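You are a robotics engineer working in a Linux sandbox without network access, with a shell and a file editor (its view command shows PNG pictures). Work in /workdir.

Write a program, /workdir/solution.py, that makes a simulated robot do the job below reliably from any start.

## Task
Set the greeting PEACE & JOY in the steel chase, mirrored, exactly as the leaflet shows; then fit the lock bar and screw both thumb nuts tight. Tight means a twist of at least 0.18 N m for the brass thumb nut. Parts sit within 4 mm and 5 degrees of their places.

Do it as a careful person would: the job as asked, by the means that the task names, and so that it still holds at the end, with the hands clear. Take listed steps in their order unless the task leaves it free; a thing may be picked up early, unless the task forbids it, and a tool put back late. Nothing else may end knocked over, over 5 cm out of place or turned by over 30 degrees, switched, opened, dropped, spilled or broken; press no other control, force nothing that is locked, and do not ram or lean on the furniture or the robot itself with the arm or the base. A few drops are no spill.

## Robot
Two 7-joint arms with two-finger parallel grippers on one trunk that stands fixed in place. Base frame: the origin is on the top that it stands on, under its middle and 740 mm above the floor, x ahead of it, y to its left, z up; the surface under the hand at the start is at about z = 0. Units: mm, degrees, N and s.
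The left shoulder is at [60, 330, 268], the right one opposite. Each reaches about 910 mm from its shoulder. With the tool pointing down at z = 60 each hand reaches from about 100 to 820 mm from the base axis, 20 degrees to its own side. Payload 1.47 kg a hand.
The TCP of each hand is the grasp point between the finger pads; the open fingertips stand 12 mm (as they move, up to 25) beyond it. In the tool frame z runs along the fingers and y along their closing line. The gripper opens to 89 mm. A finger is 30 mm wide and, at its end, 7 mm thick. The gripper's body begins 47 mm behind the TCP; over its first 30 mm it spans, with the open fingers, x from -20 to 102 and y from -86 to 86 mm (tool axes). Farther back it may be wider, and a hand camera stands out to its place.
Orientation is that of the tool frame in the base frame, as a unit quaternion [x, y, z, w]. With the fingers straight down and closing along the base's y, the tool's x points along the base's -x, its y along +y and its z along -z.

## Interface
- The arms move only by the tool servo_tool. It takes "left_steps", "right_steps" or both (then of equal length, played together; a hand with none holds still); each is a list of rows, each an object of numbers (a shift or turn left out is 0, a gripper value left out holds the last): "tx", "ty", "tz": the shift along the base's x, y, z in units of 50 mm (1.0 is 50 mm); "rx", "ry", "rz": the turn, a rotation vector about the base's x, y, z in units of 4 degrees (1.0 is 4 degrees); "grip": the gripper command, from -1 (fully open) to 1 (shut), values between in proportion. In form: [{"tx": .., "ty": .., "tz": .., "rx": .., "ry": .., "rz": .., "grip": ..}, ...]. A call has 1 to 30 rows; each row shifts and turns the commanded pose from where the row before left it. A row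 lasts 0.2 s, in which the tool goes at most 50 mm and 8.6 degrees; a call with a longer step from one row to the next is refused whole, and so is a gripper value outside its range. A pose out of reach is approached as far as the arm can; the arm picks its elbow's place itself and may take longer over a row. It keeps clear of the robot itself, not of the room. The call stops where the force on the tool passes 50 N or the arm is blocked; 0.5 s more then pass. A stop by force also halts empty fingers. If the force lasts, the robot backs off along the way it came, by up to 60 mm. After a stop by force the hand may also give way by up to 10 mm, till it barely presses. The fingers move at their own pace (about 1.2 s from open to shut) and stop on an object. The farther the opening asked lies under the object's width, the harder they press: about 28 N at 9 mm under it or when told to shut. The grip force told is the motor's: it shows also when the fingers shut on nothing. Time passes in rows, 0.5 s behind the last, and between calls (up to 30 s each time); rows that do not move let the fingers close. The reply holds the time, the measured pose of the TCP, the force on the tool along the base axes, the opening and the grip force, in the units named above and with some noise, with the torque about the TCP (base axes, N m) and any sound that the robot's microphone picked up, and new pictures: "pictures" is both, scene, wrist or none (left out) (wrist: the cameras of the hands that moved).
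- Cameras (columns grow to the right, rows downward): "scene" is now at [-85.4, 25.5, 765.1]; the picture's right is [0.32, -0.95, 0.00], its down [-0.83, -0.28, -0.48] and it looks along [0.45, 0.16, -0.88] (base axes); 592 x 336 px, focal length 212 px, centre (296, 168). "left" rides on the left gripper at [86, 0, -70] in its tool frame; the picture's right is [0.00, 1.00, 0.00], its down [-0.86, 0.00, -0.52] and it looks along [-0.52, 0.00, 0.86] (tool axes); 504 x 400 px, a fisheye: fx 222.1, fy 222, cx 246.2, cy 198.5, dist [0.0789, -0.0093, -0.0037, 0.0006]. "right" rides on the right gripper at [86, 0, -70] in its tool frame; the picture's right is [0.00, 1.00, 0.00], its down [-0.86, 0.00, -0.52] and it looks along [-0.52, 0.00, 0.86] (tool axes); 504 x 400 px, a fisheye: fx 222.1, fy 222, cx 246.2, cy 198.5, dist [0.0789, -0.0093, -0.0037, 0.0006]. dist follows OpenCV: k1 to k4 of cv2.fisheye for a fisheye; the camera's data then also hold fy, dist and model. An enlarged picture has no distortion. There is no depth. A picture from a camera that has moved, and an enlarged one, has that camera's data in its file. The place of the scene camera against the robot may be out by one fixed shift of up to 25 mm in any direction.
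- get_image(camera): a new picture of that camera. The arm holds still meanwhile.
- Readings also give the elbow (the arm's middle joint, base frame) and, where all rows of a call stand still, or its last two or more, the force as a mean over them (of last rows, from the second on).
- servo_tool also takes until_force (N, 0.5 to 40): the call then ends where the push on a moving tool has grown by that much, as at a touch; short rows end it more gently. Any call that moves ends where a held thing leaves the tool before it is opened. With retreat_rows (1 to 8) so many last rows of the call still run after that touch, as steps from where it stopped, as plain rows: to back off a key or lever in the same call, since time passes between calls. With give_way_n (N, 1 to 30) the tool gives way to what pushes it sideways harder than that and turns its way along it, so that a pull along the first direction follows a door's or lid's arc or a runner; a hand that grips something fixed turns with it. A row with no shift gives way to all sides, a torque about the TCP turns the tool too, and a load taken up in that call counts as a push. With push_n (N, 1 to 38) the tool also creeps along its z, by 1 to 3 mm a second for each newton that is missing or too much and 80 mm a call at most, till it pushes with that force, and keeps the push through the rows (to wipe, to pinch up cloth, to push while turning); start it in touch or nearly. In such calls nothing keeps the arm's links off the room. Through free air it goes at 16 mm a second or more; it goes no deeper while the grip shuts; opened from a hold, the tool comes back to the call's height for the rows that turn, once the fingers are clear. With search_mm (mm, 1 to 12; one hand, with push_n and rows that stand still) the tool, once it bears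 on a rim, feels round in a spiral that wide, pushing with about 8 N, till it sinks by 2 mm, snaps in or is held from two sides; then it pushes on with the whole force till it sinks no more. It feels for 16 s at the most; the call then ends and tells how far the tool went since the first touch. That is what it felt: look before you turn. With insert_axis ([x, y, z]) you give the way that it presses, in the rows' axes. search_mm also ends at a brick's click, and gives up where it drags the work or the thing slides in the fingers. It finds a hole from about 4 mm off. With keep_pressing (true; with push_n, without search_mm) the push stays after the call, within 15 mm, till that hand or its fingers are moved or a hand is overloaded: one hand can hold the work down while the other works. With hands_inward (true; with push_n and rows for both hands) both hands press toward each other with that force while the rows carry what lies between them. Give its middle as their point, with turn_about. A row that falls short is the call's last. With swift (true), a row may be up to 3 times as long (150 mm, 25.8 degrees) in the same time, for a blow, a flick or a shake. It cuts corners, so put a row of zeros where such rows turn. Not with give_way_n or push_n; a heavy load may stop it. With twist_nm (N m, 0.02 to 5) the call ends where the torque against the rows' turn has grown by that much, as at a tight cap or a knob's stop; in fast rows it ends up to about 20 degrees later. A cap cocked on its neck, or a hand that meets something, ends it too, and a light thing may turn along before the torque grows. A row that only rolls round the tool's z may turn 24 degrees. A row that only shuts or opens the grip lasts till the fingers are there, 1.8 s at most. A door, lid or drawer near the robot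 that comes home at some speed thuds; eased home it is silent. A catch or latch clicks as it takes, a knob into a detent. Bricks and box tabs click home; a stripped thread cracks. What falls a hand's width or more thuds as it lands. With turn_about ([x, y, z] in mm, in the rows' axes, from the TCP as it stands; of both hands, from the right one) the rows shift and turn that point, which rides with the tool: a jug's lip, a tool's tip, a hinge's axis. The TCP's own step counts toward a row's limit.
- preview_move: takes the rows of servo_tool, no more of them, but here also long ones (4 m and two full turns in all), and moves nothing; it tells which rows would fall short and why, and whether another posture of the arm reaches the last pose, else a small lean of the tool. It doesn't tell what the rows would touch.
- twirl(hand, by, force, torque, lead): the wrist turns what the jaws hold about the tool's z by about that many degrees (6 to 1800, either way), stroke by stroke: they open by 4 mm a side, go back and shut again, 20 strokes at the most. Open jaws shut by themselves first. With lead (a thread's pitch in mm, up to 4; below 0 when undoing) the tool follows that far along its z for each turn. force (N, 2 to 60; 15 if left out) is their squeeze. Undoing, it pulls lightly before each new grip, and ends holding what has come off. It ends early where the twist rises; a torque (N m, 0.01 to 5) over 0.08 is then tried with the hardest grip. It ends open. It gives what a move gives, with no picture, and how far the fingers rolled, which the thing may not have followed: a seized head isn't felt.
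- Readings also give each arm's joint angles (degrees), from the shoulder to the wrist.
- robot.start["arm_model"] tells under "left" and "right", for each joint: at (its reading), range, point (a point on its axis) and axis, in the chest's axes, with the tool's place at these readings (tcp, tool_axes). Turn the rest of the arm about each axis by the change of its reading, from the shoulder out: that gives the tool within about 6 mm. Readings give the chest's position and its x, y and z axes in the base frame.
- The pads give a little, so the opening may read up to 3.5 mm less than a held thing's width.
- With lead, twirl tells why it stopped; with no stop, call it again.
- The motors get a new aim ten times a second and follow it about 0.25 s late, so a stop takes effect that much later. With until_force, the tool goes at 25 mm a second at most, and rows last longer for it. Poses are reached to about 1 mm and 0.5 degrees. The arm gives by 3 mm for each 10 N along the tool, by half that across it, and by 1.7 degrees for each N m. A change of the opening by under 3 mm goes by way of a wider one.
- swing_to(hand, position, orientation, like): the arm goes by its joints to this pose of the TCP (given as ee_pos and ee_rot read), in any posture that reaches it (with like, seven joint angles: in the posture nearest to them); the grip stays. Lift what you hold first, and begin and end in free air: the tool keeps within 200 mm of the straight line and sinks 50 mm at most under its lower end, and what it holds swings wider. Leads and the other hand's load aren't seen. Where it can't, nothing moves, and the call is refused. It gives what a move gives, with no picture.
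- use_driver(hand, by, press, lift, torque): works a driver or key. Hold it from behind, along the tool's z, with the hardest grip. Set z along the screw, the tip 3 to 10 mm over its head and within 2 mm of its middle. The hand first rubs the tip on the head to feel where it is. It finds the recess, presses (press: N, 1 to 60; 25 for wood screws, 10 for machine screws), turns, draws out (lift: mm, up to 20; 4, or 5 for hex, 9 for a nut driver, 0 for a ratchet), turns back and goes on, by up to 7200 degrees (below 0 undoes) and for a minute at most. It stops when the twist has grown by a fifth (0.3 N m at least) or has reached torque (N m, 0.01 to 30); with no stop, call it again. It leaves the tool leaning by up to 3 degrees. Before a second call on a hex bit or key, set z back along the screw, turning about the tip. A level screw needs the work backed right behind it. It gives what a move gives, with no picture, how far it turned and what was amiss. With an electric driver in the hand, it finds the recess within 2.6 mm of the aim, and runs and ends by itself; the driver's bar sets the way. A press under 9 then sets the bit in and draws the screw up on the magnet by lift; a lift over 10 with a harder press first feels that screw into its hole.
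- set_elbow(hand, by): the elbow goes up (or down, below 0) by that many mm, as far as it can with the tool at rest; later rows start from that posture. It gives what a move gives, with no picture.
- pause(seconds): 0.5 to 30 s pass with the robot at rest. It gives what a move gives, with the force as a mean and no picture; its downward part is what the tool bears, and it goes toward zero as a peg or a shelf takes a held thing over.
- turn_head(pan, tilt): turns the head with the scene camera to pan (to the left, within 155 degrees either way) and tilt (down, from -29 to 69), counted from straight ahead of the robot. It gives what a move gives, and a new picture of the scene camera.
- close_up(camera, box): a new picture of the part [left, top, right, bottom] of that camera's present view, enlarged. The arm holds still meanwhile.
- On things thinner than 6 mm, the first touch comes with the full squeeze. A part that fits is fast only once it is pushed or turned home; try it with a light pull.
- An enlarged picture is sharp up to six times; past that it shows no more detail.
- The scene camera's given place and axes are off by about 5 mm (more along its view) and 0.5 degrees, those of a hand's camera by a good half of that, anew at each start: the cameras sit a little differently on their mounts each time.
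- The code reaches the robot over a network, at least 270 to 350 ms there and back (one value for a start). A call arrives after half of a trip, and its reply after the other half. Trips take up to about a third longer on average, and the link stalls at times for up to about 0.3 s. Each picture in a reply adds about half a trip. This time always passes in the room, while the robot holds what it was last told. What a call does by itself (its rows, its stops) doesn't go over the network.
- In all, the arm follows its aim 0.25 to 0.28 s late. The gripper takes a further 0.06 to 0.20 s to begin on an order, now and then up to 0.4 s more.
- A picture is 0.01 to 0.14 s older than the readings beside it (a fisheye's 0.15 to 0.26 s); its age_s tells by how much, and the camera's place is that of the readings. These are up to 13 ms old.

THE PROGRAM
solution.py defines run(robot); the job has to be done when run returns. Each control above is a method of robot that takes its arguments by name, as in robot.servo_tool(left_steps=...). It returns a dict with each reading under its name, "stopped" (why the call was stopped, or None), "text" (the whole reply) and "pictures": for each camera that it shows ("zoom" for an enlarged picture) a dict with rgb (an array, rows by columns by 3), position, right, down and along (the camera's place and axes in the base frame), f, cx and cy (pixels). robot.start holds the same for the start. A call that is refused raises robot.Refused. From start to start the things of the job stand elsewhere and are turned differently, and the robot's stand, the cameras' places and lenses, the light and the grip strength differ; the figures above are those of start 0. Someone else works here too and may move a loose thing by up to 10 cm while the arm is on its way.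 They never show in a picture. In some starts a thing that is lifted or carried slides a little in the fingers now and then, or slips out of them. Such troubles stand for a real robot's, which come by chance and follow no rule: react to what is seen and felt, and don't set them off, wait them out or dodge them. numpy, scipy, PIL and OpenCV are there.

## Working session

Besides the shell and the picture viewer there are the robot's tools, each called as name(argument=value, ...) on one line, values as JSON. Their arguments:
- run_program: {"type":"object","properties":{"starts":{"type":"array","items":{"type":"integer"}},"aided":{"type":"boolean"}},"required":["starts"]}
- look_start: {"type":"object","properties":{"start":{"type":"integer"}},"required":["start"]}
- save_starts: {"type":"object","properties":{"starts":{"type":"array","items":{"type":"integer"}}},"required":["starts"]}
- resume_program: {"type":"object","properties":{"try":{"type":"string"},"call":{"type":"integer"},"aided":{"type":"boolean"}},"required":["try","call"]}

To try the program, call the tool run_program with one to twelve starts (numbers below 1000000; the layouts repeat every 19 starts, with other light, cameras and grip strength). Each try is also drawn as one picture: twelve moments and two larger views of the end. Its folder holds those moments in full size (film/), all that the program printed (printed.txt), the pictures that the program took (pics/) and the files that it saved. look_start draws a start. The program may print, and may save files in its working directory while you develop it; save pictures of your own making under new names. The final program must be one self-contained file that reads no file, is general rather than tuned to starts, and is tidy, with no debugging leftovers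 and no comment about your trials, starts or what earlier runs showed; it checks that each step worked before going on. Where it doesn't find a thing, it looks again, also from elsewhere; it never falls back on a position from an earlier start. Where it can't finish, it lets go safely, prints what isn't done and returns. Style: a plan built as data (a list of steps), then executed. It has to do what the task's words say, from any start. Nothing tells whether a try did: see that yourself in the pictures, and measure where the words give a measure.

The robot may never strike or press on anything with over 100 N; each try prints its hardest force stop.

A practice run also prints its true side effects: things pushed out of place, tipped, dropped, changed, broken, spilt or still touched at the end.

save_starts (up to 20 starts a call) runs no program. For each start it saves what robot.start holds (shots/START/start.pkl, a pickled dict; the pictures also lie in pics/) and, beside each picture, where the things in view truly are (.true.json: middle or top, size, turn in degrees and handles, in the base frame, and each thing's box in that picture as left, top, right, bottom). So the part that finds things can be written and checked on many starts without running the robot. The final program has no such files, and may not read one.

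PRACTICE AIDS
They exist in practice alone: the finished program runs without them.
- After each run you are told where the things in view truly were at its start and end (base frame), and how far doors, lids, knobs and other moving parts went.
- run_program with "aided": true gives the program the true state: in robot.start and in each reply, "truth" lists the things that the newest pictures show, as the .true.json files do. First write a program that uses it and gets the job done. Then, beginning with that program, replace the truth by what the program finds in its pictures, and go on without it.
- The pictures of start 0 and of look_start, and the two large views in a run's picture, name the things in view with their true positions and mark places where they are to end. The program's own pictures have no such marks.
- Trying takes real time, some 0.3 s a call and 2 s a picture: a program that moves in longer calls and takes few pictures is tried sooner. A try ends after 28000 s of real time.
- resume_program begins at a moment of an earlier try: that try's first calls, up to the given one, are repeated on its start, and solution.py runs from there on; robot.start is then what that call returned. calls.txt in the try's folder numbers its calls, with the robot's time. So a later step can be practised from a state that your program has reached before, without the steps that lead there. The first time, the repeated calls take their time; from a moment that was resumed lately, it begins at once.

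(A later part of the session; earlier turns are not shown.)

View /workdir/dev/lay.png

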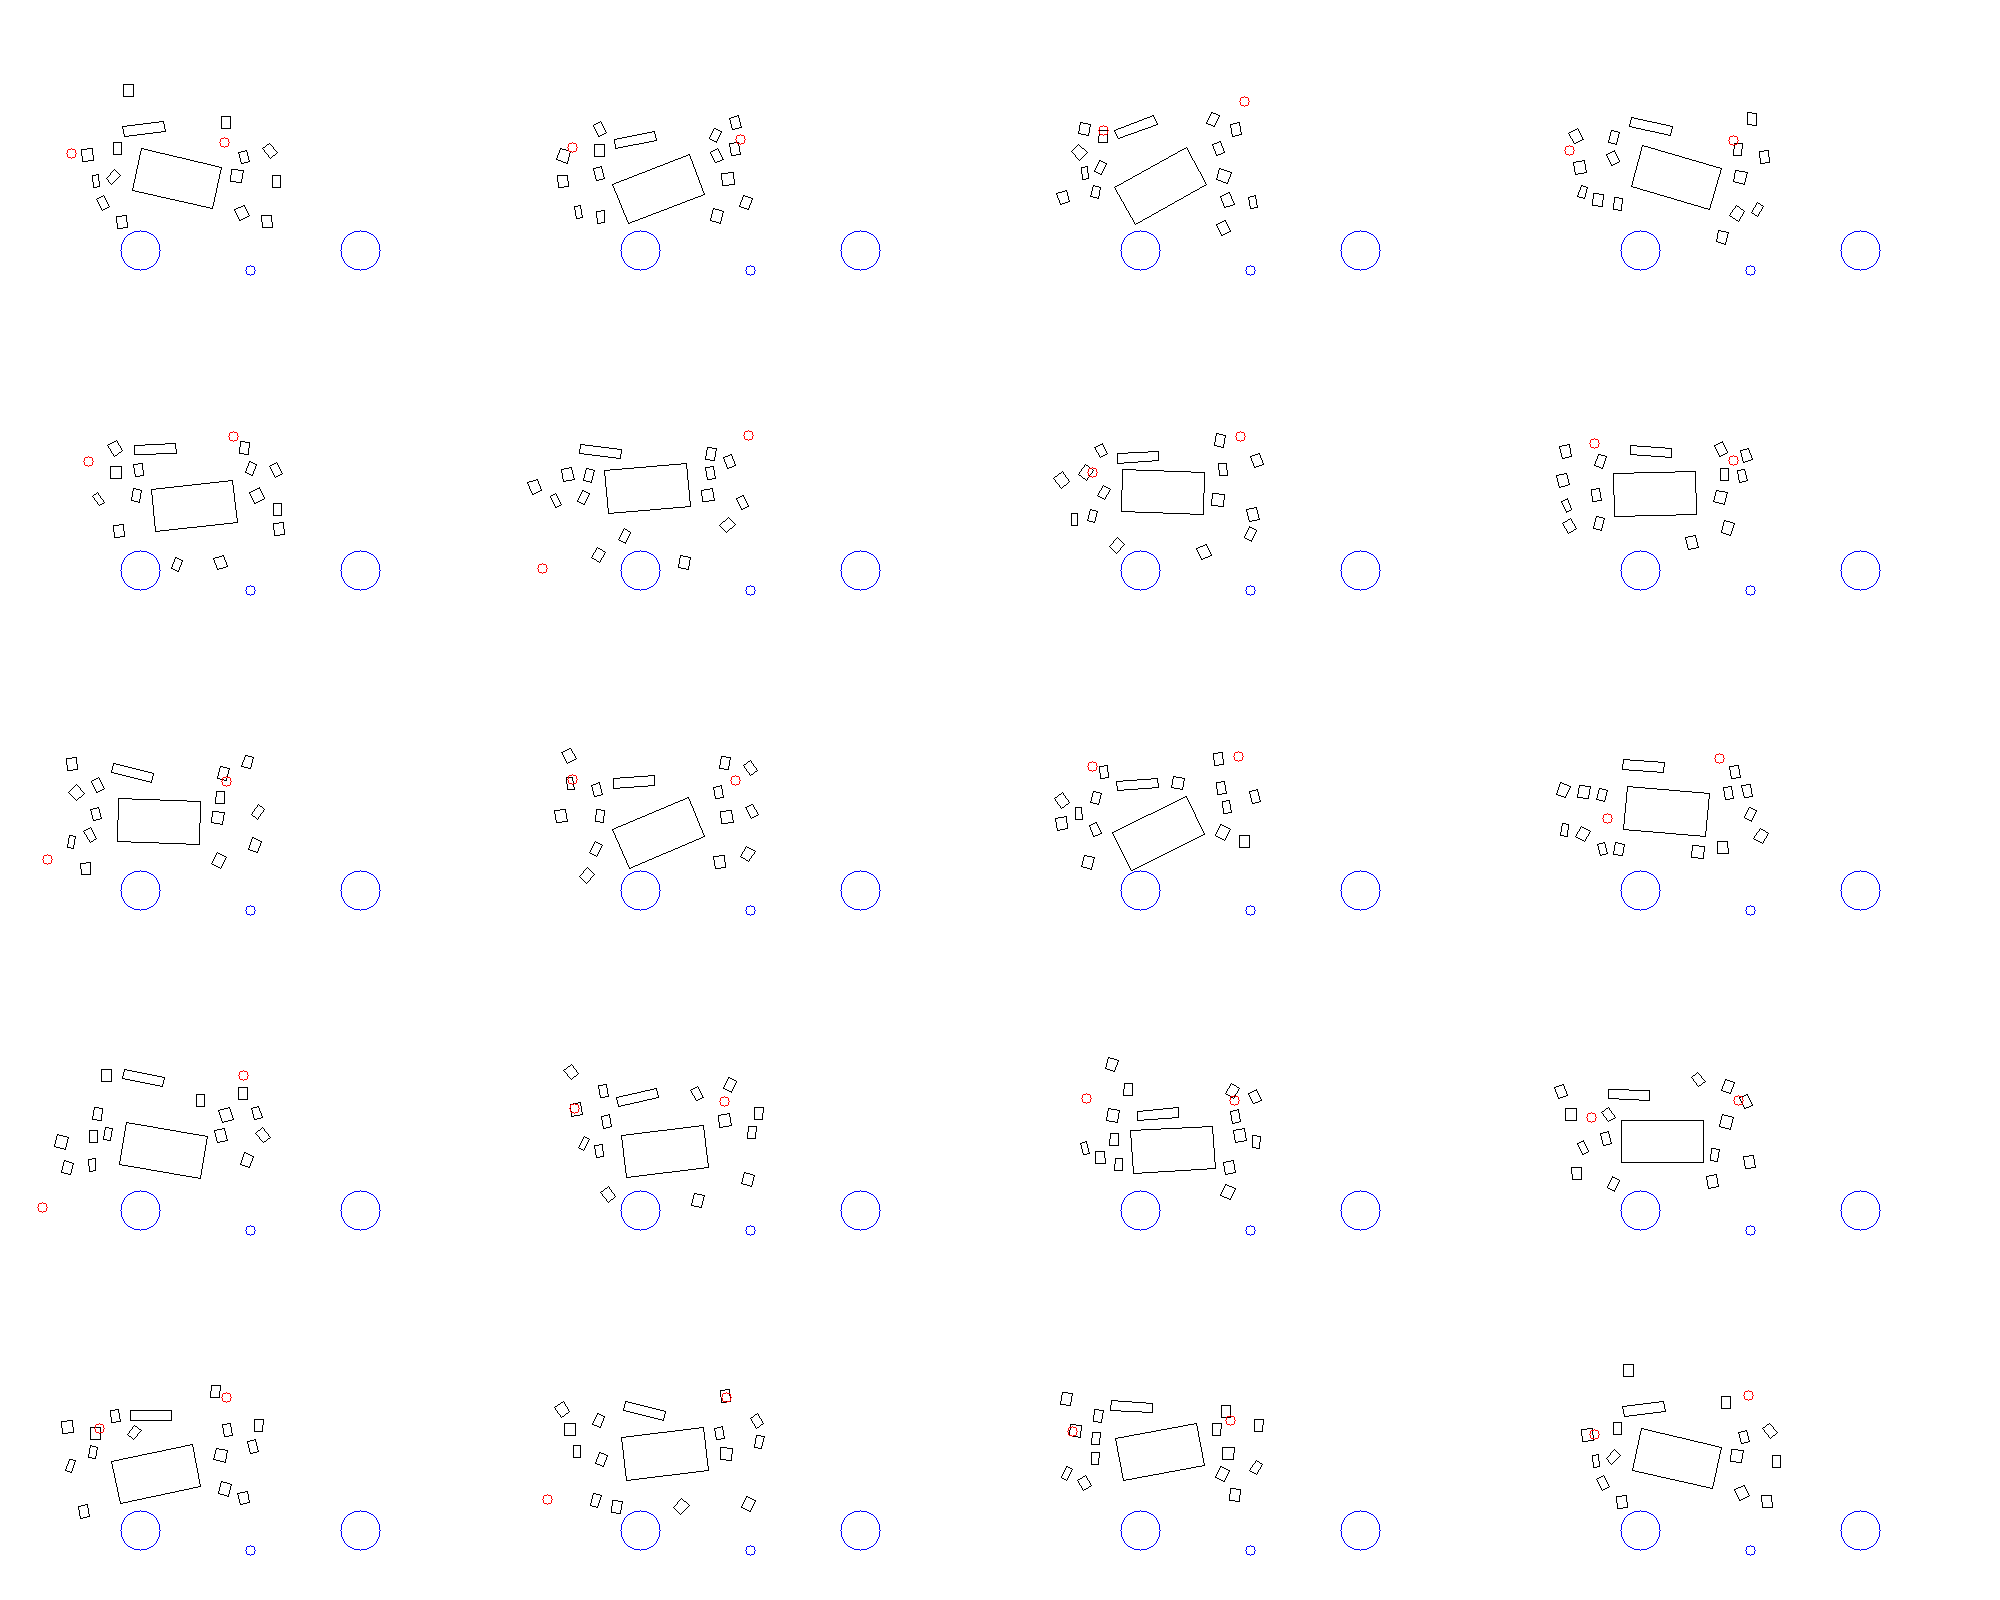

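View /workdir/dev/sc.png

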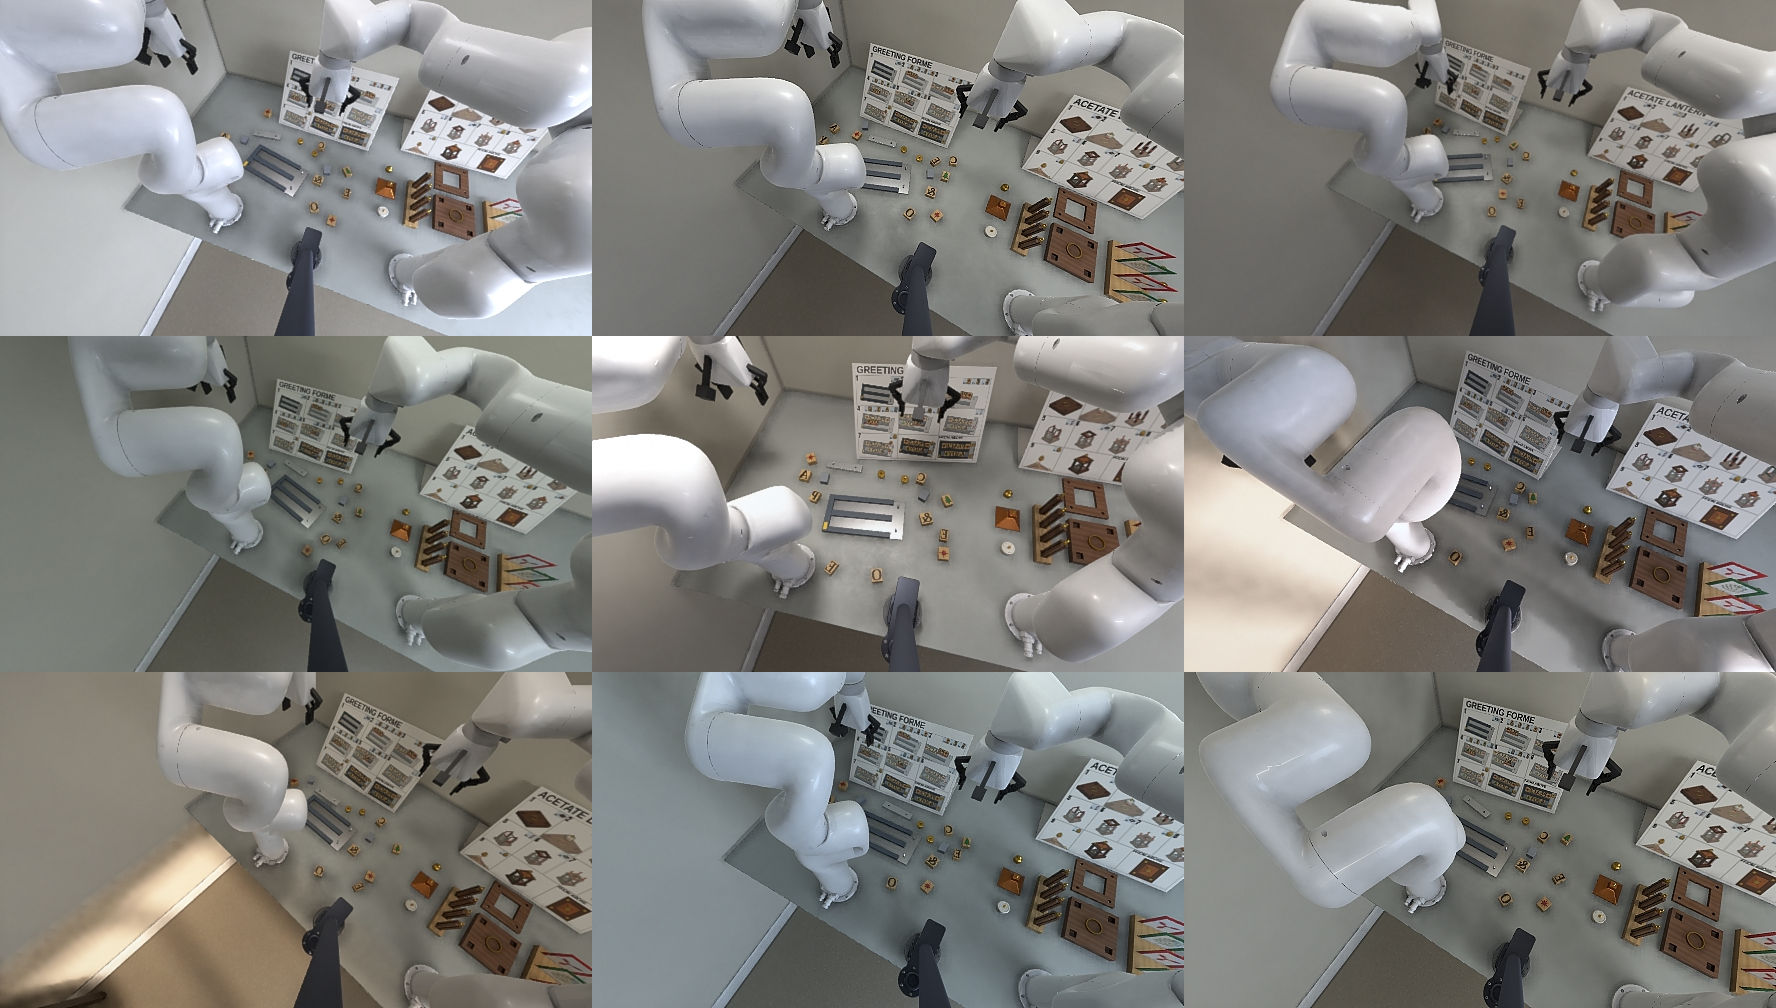

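```bash
cd /workdir && cat > solution.py <<'E'
import numpy as np, cv2, pickle
from scipy.spatial.transform import Rotation as R
def run(robot):
    st=[robot.start]
    def move(h,p,q):
        while True:
            s=st[0]
            p0=np.array(s[h+'_ee_pos']);r0=R.from_quat(s[h+'_ee_rot'])
            d=np.array(p)-p0; w=np.degrees((q*r0.inv()).as_rotvec())
            n=int(max(np.linalg.norm(d)/40,np.linalg.norm(w)/8))+1
            rows=[dict(tx=d[0]/n/50,ty=d[1]/n/50,tz=d[2]/n/50,rx=w[0]/n/4,ry=w[1]/n/4,rz=w[2]/n/4)]*min(n,30)
            st[0]=robot.servo_tool(**{h+'_steps':rows})
            print(st[0]['text'])
            if n<=30 or st[0]['stopped']: break
    def down(yaw,pitch=0): return R.from_euler('z',yaw,degrees=True)*R.from_quat([0,1,0,0])*R.from_euler('y',pitch,degrees=True)
    move('right',[380,-200,330],down(0))
    robot.get_image(camera='scene')
    for b in ([275,45,405,160],[280,45,345,105],[335,55,400,115],[275,90,340,150],[325,100,390,160],[240,135,315,205]):
        r=robot.close_up(camera='scene',box=b); print(r['text'], {k:v for k,v in r['pictures']['zoom'].items() if k!='rgb'}, r['pictures']['zoom']['rgb'].shape)
    move('left',[330,220,200],down(0))
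    robot.get_image(camera='left')
    for b in ([100,0,400,240],[130,30,250,150],[250,30,370,150]):
        r=robot.close_up(camera='left',box=b); print(r['text'], {k:v for k,v in r['pictures']['zoom'].items() if k!='rgb'}, r['pictures']['zoom']['rgb'].shape)
    move('left',[430,150,250],down(0,-15))
    robot.get_image(camera='left')
    for b in ([100,50,400,300],):
        r=robot.close_up(camera='left',box=b); print(r['text'], {k:v for k,v in r['pictures']['zoom'].items() if k!='rgb'}, r['pictures']['zoom']['rgb'].shape)
E
```

```text
(no output)
```

run_program(starts=[0], aided=true)

```text
start 0: the program ran to its end; ended at 13 s after 16 calls; force stops 0; side effects: none; picture: runs/002_start0/film.png
truly, at the start (base frame, mm): steel type chase middle [274.0, 219.0, 16.0], turned -103.0 degrees; red star type middle [145.0, -51.0, 12.0], turned -89.0 degrees; letter e type middle [201.0, 441.0, 12.0], turned -65.0 degrees; letter c type middle [443.0, 72.0, 12.0], turned -87.0 degrees; letter a type middle [345.0, 487.0, 12.0], turned -87.0 degrees; letter e type middle [266.0, -80.0, 12.0], turned -91.0 degrees; letter p type middle [279.0, 410.0, 12.0], turned -136.0 degrees; red star type middle [539.0, 364.0, 12.0], turned -92.0 degrees; grey spacer middle [364.0, 398.0, 10.0], turned -91.0 degrees; green tree type middle [358.0, -60.0, 12.0], turned -52.0 degrees; letter y type middle [145.0, 384.0, 12.0], turned -84.0 degrees; letter o type middle [172.0, 24.0, 12.0], turned -65.0 degrees; letter j type middle [267.0, 462.0, 12.0], turned -82.0 degrees; ampersand type middle [282.0, 40.0, 12.0], turned -96.0 degrees; grey spacer middle [339.0, 19.0, 10.0], turned -76.0 degrees; alloy lock bar middle [423.0, 318.0, 6.0],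 turned 7.0 degrees
truly, at the end (base frame, mm): steel type chase middle [274.0, 219.0, 16.0], turned -103.0 degrees; red star type middle [145.0, -51.0, 12.0], turned -89.0 degrees; letter e type middle [201.0, 441.0, 12.0], turned -65.0 degrees; letter c type middle [443.0, 72.0, 12.0], turned -87.0 degrees; letter a type middle [345.0, 487.0, 12.0], turned -87.0 degrees; letter e type middle [266.0, -80.0, 12.0], turned -91.0 degrees; letter p type middle [279.0, 410.0, 12.0], turned -136.0 degrees; red star type middle [539.0, 364.0, 12.0], turned -92.0 degrees; grey spacer middle [364.0, 398.0, 10.0], turned -91.0 degrees; green tree type middle [358.0, -60.0, 12.0], turned -52.0 degrees; letter y type middle [145.0, 384.0, 12.0], turned -84.0 degrees; letter o type middle [172.0, 24.0, 12.0], turned -65.0 degrees; letter j type middle [267.0, 462.0, 12.0], turned -82.0 degrees; ampersand type middle [282.0, 40.0, 12.0], turned -96.0 degrees; grey spacer middle [339.0, 19.0, 10.0], turned -76.0 degrees; alloy lock bar middle [423.0, 318.0, 6.0], turned 7.0 degrees
.8, 38.7, 77.2, 166.6]
left_elbow: [-95.1, 169.2, 462.4]
right_ee_pos: [379.8, -200.3, 333.1]
right_ee_rot: [0.0, 1.0, 0.0, 0.0]
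right_ft_force: [0.5, 0.0, -0.3]
right_torque: [-0.02, 0.01, 0.05]
right_gripper_width: 88.9
right_grip_force: 0.0
right_joint angles: [32.8, -26.3, -8.3, 124.5, -3.7, 81.6, -154.1]
right_elbow: [-5.6, -385.3, 555.8]
left joints allow a turn about the tool's z of: [360.0, -20.0]
chest position: [0.1, -0.1, 267.9]
chest axes: [[1.0, 0.0, 0.0], [0.0, 1.0, 0.0], [0.0, 0.0, 1.0]]
head pan, tilt: [18.9, 61.3]
1.09 times; it has an f, cx and cy of its own {'position': array([242.5, 220.3, 270.4]), 'right': array([5.e-04, 1.e+00, 9.e-04]), 'down': array([ 0.8561, -0.0009,  0.5168]), 'along': array([ 5.168e-01,  4.000e-04, -8.561e-01]), 'f': 241.8, 'cx': 242.6, 'cy': 394.3, 'age_s': 0.175} (504, 504, 3)
2.97 times; it has an f, cx and cy of its own {'position': array([242.5, 220.3, 270.5]), 'right': array([7.e-04, 1.e+00, 1.e-03]), 'down': array([ 0.8561, -0.0011,  0.5169]), 'along': array([ 5.169e-01,  5.000e-04, -8.561e-01]), 'f': 659.0, 'cx': 469.0, 'cy': 649.5, 'age_s': 0.156} (504, 504, 3)
2.91 times; it has an f, cx and cy of its own {'position': array([242.5, 220.3, 270.5]), 'right': array([7.0e-04, 1.0e+00, 1.1e-03]), 'down': array([ 0.856 , -0.0012,  0.5169]), 'along': array([ 5.169e-01,  5.000e-04, -8.560e-01]), 'f': 647.0, 'cx': 8.7, 'cy': 646.8, 'age_s': 0.171} (504, 504, 3)
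time: 12.2
left_ee_pos: [431.5, 149.9, 250.8]
left_ee_rot: [0.0, 0.992, 0.0, 0.13]
left_ft_force: [1.2, -0.5, -0.9]
left_torque: [0.01, 0.01, 0.01]
left_gripper_width: 88.8
left_grip_force: 0.0
left_joint angles: [-47.0, -53.0, 60.3, 135.0, 46.9, 67.0, 170.7]
left_elbow: [-56.6, 137.6, 466.8]
right_ee_pos: [379.8, -200.2, 333.1]
right_ee_rot: [0.0, 1.0, 0.0, 0.0]
right_ft_force: [0.0, -0.3, 0.2]
right_torque: [-0.02, -0.03, 0.0]
right_gripper_width: 88.9
right_grip_force: 0.2
right_joint angles: [32.8, -26.3, -8.3, 124.5, -3.7, 81.5, -154.1]
right_elbow: [-5.6, -385.3, 555.8]
left joints allow a turn about the tool's z of: [360.0, -10.0]
chest position: [0.1, -0.1, 267.9]
chest axes: [[1.0, 0.0, 0.0], [0.0, 1.0, 0.0], [0.0, 0.0, 1.0]]
head pan, tilt: [18.9, 61.3]
1.27 times; it has an f, cx and cy of its own {'position': array([329.8, 150.1, 295.6]), 'right': array([ 0.0015,  1.    , -0.0016]), 'down': array([6.927e-01, 1.000e-04, 7.212e-01]), 'along': array([ 0.7212, -0.0022, -0.6927]), 'f': 281.2, 'cx': 243.2, 'cy': 298.9, 'age_s': 0.184} (504, 504, 3)
```

```bash
cd /workdir && ls -R runs/002_start0 | head -100; cat runs/002_start0/calls.txt | cut -c1-200; head -40 runs/002_start0/printed.txt; grep times runs/002_start0/printed.txt | cut -c1-20,200-
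```

```text
runs/002_start0:
calls.txt
film
film.png
pics
printed.txt
solution.py

runs/002_start0/film:
00_0s.png
01_0s.png
02_3s.png
03_3s.png
04_3s.png
05_3s.png
06_9s.png
07_9s.png
08_9s.png
09_9s.png
10_13s.png
11_13s.png

runs/002_start0/pics:
000_left.json
000_left.png
000_right.json
000_right.png
000_scene.json
000_scene.png
002_scene.json
002_scene.png
003_zoom.json
003_zoom.png
004_zoom.json
004_zoom.png
005_zoom.json
005_zoom.png
006_zoom.json
006_zoom.png
007_zoom.json
007_zoom.png
008_zoom.json
008_zoom.png
011_left.json
011_left.png
012_zoom.json
012_zoom.png
013_zoom.json
013_zoom.png
014_zoom.json
014_zoom.png
016_left.json
016_left.png
017_zoom.json
017_zoom.png
1 2.3 s servo_tool
2 2.6 s get_image
3 3.1 s close_up
4 3.6 s close_up
5 4.1 s close_up
6 4.6 s close_up
7 5.1 s close_up
8 5.6 s close_up
9 8.6 s servo_tool
10 8.9 s get_image
11 9.4 s close_up
12 9.9 s close_up
13 10.3 s close_up
14 12.2 s servo_tool
15 12.5 s get_image
16 13.0 s close_up
time: 2.3
left_ee_pos: [350.0, 536.4, 348.0]
left_ee_rot: [0.0, 1.0, 0.0, 0.0]
left_ft_force: [0.2, 0.1, 0.2]
left_torque: [0.03, 0.01, -0.02]
left_gripper_width: 88.8
left_grip_force: 0.0
left_joint angles: [-47.7, -23.9, 9.6, 120.1, 3.9, 83.5, 140.7]
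left_elbow: [16.7, 272.7, 556.4]
right_ee_pos: [379.8, -200.0, 333.2]
right_ee_rot: [0.0, 1.0, 0.001, 0.0]
right_ft_force: [-0.5, -0.1, 0.8]
right_torque: [0.01, -0.02, -0.01]
right_gripper_width: 88.9
right_grip_force: 0.0
right_joint angles: [32.8, -26.3, -8.4, 124.5, -3.7, 81.5, -154.2]
right_elbow: [-5.6, -385.3, 555.8]
right joints allow a turn about the tool's z of: [360.0, -90.0]
chest position: [0.1, -0.1, 267.9]
chest axes: [[1.0, -0.0001, 0.0], [0.0001, 1.0, 0.0], [0.0, 0.0, 1.0]]
head pan, tilt: [18.9, 61.3]
2.92 times; it has an f, cx and cy of its own {'position': array([-85.4,  25.5, 765.1]), 'right': array([ 0.3241, -0.946 ,  0.    ]), 'down': array([-0.8295, -0.2842, -0.4808]), 'along': array([ 0.4548,  0.1558, -0.8768]), 'f': 618.6, 'cx': 167.4, 'cy': 359.4, 'age_s': 0.039} (336, 592, 3)
5.60 times; it has an f, cx and cy of its own {'position': array([-85.4,  25.5, 765.1]), 'right': array([ 0.3241, -0.946 ,  0.    ]), 'down': array([-0.8295, -0.2842, -0.4808]), 'along': array([ 0.4548,  0.1558, -0.8768]), 'f': 1185.6, 'cx': 203.6, 'cy': 688.8, 'age_s': 0.041} (336, 592, 3)
5.60 times; it has an f, cx and cy of its own {'position': array([-85.4,  25.5, 765.1]), 'right': array([ 0.3241, -0.946 ,  0.    ]), 'down': array([-0.8295, -0.2842, -0.4808]), 'along': array([ 0.4548,  0.1558, -0.8768]), 'f': 1185.6, 'cx': -104.4, 'cy': 632.8, 'age_s': 0.032} (336, 592, 3)
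5.60 times; it has an f, cx and cy of its own {'position': array([-85.4,  25.5, 765.1]), 'right': array([ 0.3241, -0.946 ,  0.    ]), 'down': array([-0.8295, -0.2842, -0.4808]), 'along': array([ 0.4548,  0.1558, -0.8768]), 'f': 1185.6, 'cx': 231.6, 'cy': 436.8, 'age_s': 0.02} (336, 592, 3)
5.60 times; it has an f, cx and cy of its own {'position': array([-85.4,  25.5, 765.1]), 'right': array([ 0.3241, -0.946 ,  0.    ]), 'down': array([-0.8295, -0.2842, -0.4808]), 'along': array([ 0.4548,  0.1558, -0.8768]), 'f': 1185.6, 'cx': -48.4, 'cy': 380.8, 'age_s': 0.035} (336, 592, 3)
4.80 times; it has an f, cx and cy of its own {'position': array([-85.4,  25.5, 765.1]), 'right': array([ 0.3241, -0.946 ,  0.    ]), 'down': array([-0.8295, -0.2842, -0.4808]), 'along': array([ 0.4548,  0.1558, -0.8768]), 'f': 1016.2, 'cx': 384.8, 'cy': 158.4, 'age_s': 0.023} (336, 592, 3)
time: 8.6
left_ee_pos: [328.4, 220.1, 200.8]
left_ee_rot: [0.0, 1.0, 0.002, 0.0]
left_ft_force: [0.1, 0.2, 0.7]
left_torque: [-0.02, -0.04, 0.02]
left_gripper_width: 88.8
left_grip_force: 0.0
left_joint angles: [-36.1, -55.0, 48.3, 149.8, 38.7, 77.2, 166.6]
left_elbow: [-95.1, 169.2, 462.4]
right_ee_pos: [379.8, -200.3, 333.1]
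right_ee_rot: [0.0, 1.0, 0.0, 0.0]
right_ft_force: [0.5, 0.0, -0.3]
right_torque: [-0.02, 0.01, 0.05]
2.92 times; it has a48,  0.1558, -0.8768]), 'f': 618.6, 'cx': 167.4, 'cy': 359.4, 'age_s': 0.039} (336, 592, 3)
5.60 times; it has a48,  0.1558, -0.8768]), 'f': 1185.6, 'cx': 203.6, 'cy': 688.8, 'age_s': 0.041} (336, 592, 3)
5.60 times; it has a48,  0.1558, -0.8768]), 'f': 1185.6, 'cx': -104.4, 'cy': 632.8, 'age_s': 0.032} (336, 592, 3)
5.60 times; it has a48,  0.1558, -0.8768]), 'f': 1185.6, 'cx': 231.6, 'cy': 436.8, 'age_s': 0.02} (336, 592, 3)
5.60 times; it has a48,  0.1558, -0.8768]), 'f': 1185.6, 'cx': -48.4, 'cy': 380.8, 'age_s': 0.035} (336, 592, 3)
4.80 times; it has a48,  0.1558, -0.8768]), 'f': 1016.2, 'cx': 384.8, 'cy': 158.4, 'age_s': 0.023} (336, 592, 3)
1.09 times; it has a01,  4.000e-04, -8.561e-01]), 'f': 241.8, 'cx': 242.6, 'cy': 394.3, 'age_s': 0.175} (504, 504, 3)
2.97 times; it has a01,  5.000e-04, -8.561e-01]), 'f': 659.0, 'cx': 469.0, 'cy': 649.5, 'age_s': 0.156} (504, 504, 3)
2.91 times; it has a9e-01,  5.000e-04, -8.560e-01]), 'f': 647.0, 'cx': 8.7, 'cy': 646.8, 'age_s': 0.171} (504, 504, 3)
1.27 times; it has a[ 0.7212, -0.0022, -0.6927]), 'f': 281.2, 'cx': 243.2, 'cy': 298.9, 'age_s': 0.184} (504, 504, 3)
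```

```bash
cd /workdir && cat > dev/mont.py <<'E'
import sys,cv2,numpy as np
out,cols,scale=sys.argv[1],int(sys.argv[2]),float(sys.argv[3])
ims=[cv2.imread(f) for f in sys.argv[4:]]
H=max(i.shape[0] for i in ims);W=max(i.shape[1] for i in ims)
ims=[cv2.copyMakeBorder(i,0,H-i.shape[0],0,W-i.shape[1],0) for i in ims]
while len(ims)%cols: ims.append(np.zeros_like(ims[0]))
m=np.vstack([np.hstack(ims[i:i+cols]) for i in range(0,len(ims),cols)])
cv2.imwrite(out,cv2.resize(m,None,fx=scale,fy=scale,interpolation=cv2.INTER_CUBIC if scale>1 else cv2.INTER_AREA))
E
cd runs/002_start0/pics; python3 ../../../dev/mont.py /workdir/dev/a.png 2 1.6 00[4567]_zoom.png;  python3 ../../../dev/mont.py /workdir/dev/b.png 3 1.2 003_zoom.png 008_zoom.png 01[2347]_zoom.png
```

```text
(no output)
```

View /workdir/dev/a.png

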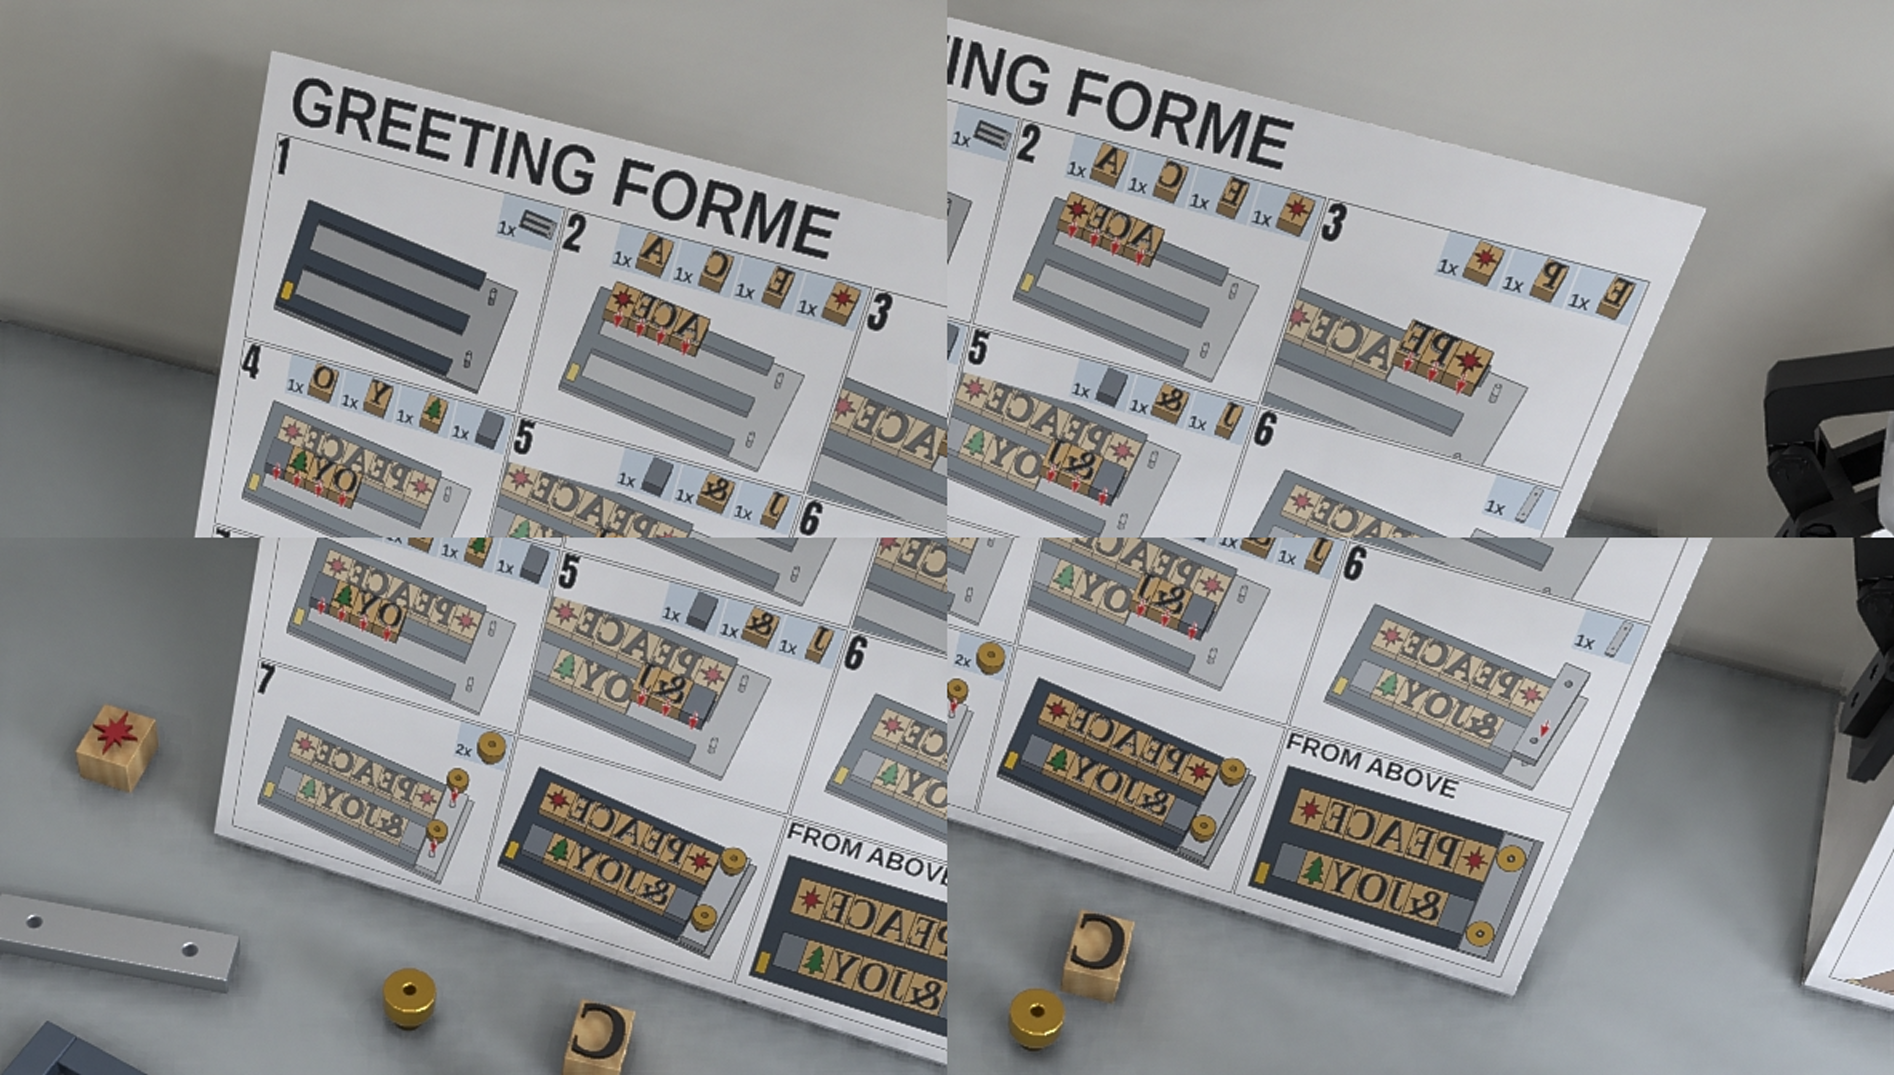

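View /workdir/dev/b.png

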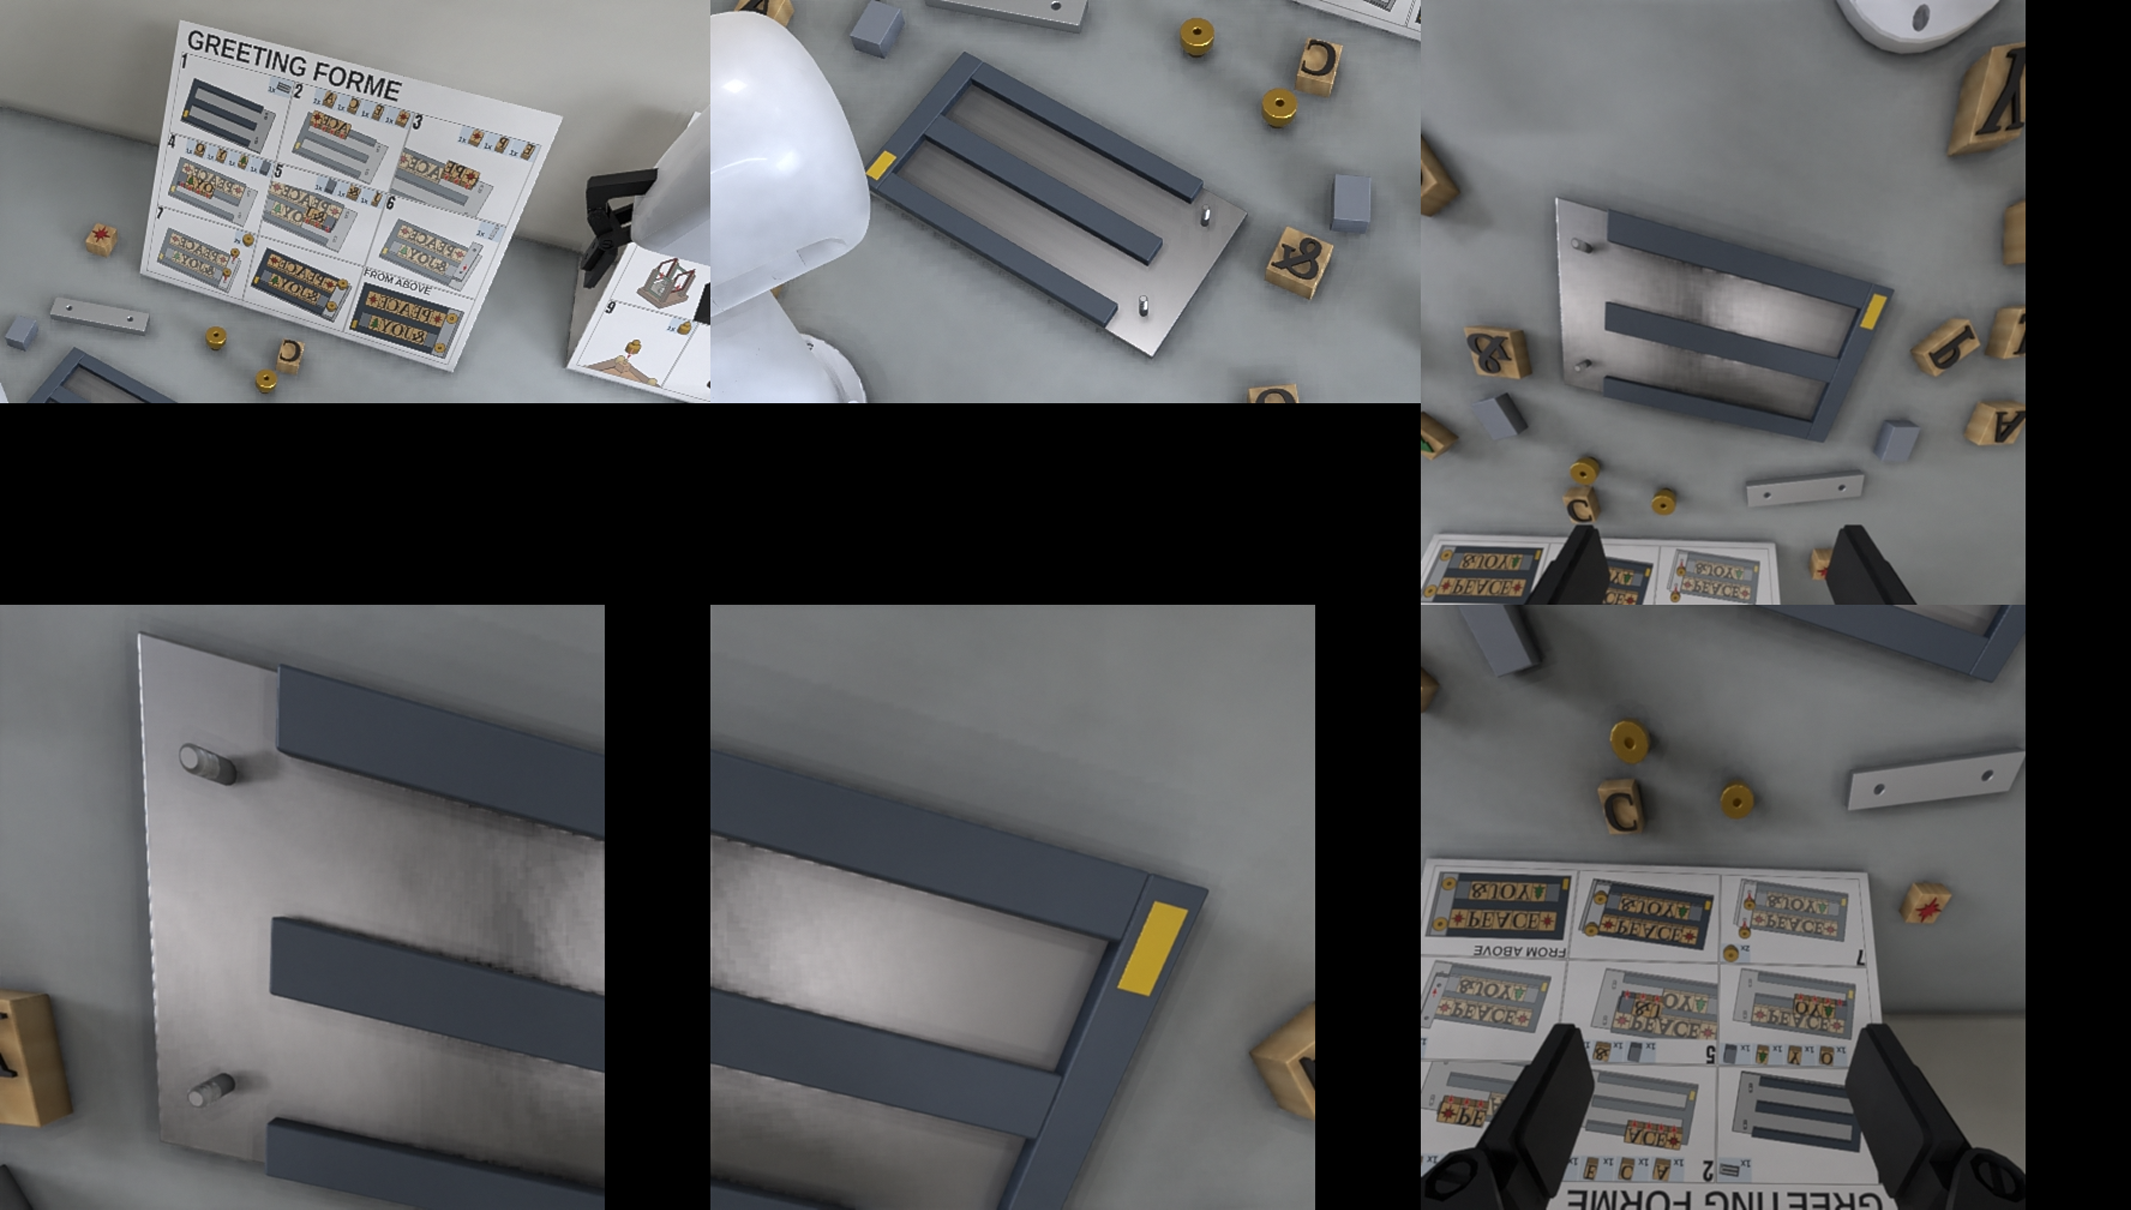

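```bash
cd /workdir
cat > dev/base.py <<'E'
import numpy as np, cv2, pickle, time
from scipy.spatial.transform import Rotation as R
def down(yaw,pitch=0,roll=0): return R.from_euler('z',yaw,degrees=True)*R.from_quat([0,1,0,0])*R.from_euler('y',pitch,degrees=True)*R.from_euler('x',roll,degrees=True)
class B:
    def __init__(s,robot): s.r=robot; s.s=robot.start; s.log=[]
    def pose(s,h): return np.array(s.s[h+'_ee_pos']),R.from_quat(s.s[h+'_ee_rot'])
    def rows(s,h,p,q,step=40):
        p0,r0=s.pose(h)
        d=np.array(p)-p0; w=np.degrees((q*r0.inv()).as_rotvec())
        n=int(max(np.linalg.norm(d)/step,np.linalg.norm(w)/8))+1
        return [dict(tx=d[0]/n/50,ty=d[1]/n/50,tz=d[2]/n/50,rx=w[0]/n/4,ry=w[1]/n/4,rz=w[2]/n/4)]*n
    def move(s,h,p,q,step=40,**kw):
        while True:
            rows=s.rows(h,p,q,step)
            s.s=s.r.servo_tool(**{h+'_steps':rows[:30]},**kw)
            if len(rows)<=30 or s.s['stopped']: break
        print('mv',h,np.round(p,1),'->',s.s[h+'_ee_pos'],np.round(np.degrees((s.pose(h)[1]*q.inv()).as_rotvec()),2),s.s[h+'_joint angles'],s.s[h+'_ft_force'],s.s['stopped'])
    def grip(s,h,g):
        s.s=s.r.servo_tool(**{h+'_steps':[dict(grip=g)]}); print('grip',g,s.s[h+'_gripper_width'],s.s[h+'_grip_force'],s.s[h+'_ft_force'],s.s['stopped'])
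    def pic(s,h,box=None,tag=''):
        r=s.r.get_image(camera=h) if box is None else s.r.close_up(camera=h,box=box)
        p=r['pictures'][h if box is None else 'zoom']
        s.log.append(dict(tag=tag,hand=h,pic=p,box=box,read={k:v for k,v in s.s.items() if k!='pictures'},reply={k:v for k,v in r.items() if k!='pictures'}))
        return p
    def save(s): pickle.dump(s.log,open('log.pkl','wb'))
E
cat dev/base.py > solution.py; cat >> solution.py <<'E'
def run(robot):
    b=B(robot)
    b.move('right',[380,-200,300],down(-90))
    b.move('left',[330,330,150],down(-90))
    def pv(h,p,q):
        p0,r0=b.pose(h); d=np.array(p)-p0; w=np.degrees((q*r0.inv()).as_rotvec())
        t=time.time()
        r=robot.preview_move(**{h+'_steps':[dict(tx=d[0]/50,ty=d[1]/50,rx=w[0]/4,ry=w[1]/4,rz=w[2]/4),dict(tz=d[2]/50)]})
        print('PV',h,p,round(time.time()-t,1),{k:v for k,v in r.items() if k!='pictures'})
    for x in (280,240,220,200,180,160): pv('left',[x,330,25],down(-90))
    for p in ([145,384,25],[76,220,25],[105,455,25],[82,197,25],[145,-51,25],[98,80,25]): pv('left',p,down(-90))
    b.move('left',[280,600,300],down(-90))
    b.move('right',[330,150,150],down(-90))
    for p in ([145,384,25],[76,220,25],[105,455,25],[82,197,25],[145,-51,25],[98,80,25],[200,370,25],[330,400,25],[340,420,25],[300,460,25],[300,500,25]): pv('right',p,down(-90))
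    print('.'*3000)
E
```

```text
(no output)
```

run_program(starts=[0])

```text
start 0: the program ran to its end; ended at 20 s after 27 calls; force stops 0; side effects: none; picture: runs/003_start0/film.png
truly, at the start (base frame, mm): steel type chase middle [274.0, 219.0, 16.0], turned -103.0 degrees; red star type middle [145.0, -51.0, 12.0], turned -89.0 degrees; letter e type middle [201.0, 441.0, 12.0], turned -65.0 degrees; letter c type middle [443.0, 72.0, 12.0], turned -87.0 degrees; letter a type middle [345.0, 487.0, 12.0], turned -87.0 degrees; letter e type middle [266.0, -80.0, 12.0], turned -91.0 degrees; letter p type middle [279.0, 410.0, 12.0], turned -136.0 degrees; red star type middle [539.0, 364.0, 12.0], turned -92.0 degrees; grey spacer middle [364.0, 398.0, 10.0], turned -91.0 degrees; green tree type middle [358.0, -60.0, 12.0], turned -52.0 degrees; letter y type middle [145.0, 384.0, 12.0], turned -84.0 degrees; letter o type middle [172.0, 24.0, 12.0], turned -65.0 degrees; letter j type middle [267.0, 462.0, 12.0], turned -82.0 degrees; ampersand type middle [282.0, 40.0, 12.0], turned -96.0 degrees; grey spacer middle [339.0, 19.0, 10.0], turned -76.0 degrees; alloy lock bar middle [423.0, 318.0, 6.0], turned 7.0 degrees
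truly, at the end (base frame, mm): steel type chase middle [274.0, 219.0, 16.0], turned -103.0 degrees; red star type middle [145.0, -51.0, 12.0], turned -89.0 degrees; letter e type middle [201.0, 441.0, 12.0], turned -65.0 degrees; letter c type middle [443.0, 72.0, 12.0], turned -87.0 degrees; letter a type middle [345.0, 487.0, 12.0], turned -87.0 degrees; letter e type middle [266.0, -80.0, 12.0], turned -91.0 degrees; letter p type middle [279.0, 410.0, 12.0], turned -136.0 degrees; red star type middle [539.0, 364.0, 12.0], turned -92.0 degrees; grey spacer middle [364.0, 398.0, 10.0], turned -91.0 degrees; green tree type middle [358.0, -60.0, 12.0], turned -52.0 degrees; letter y type middle [145.0, 384.0, 12.0], turned -84.0 degrees; letter o type middle [172.0, 24.0, 12.0], turned -65.0 degrees; letter j type middle [267.0, 462.0, 12.0], turned -82.0 degrees; ampersand type middle [282.0, 40.0, 12.0], turned -96.0 degrees; grey spacer middle [339.0, 19.0, 10.0], turned -76.0 degrees; alloy lock bar middle [423.0, 318.0, 6.0], turned 7.0 degrees
...............................................................................................................................................................................................................................................................................................................................................................................................................................................................................................................................................................................................................................................................................................................................................................................................................................................................................................................................................................................................................................................................................................................................................................................................................................................................................................................................................................................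....................................................................................................................................................................................................................................................................................................................................................................................................................................................................................................................................................................................................................................................................................................................................................................................................................................................................................................................................................................................................................................................................................................................................................................................................................
```

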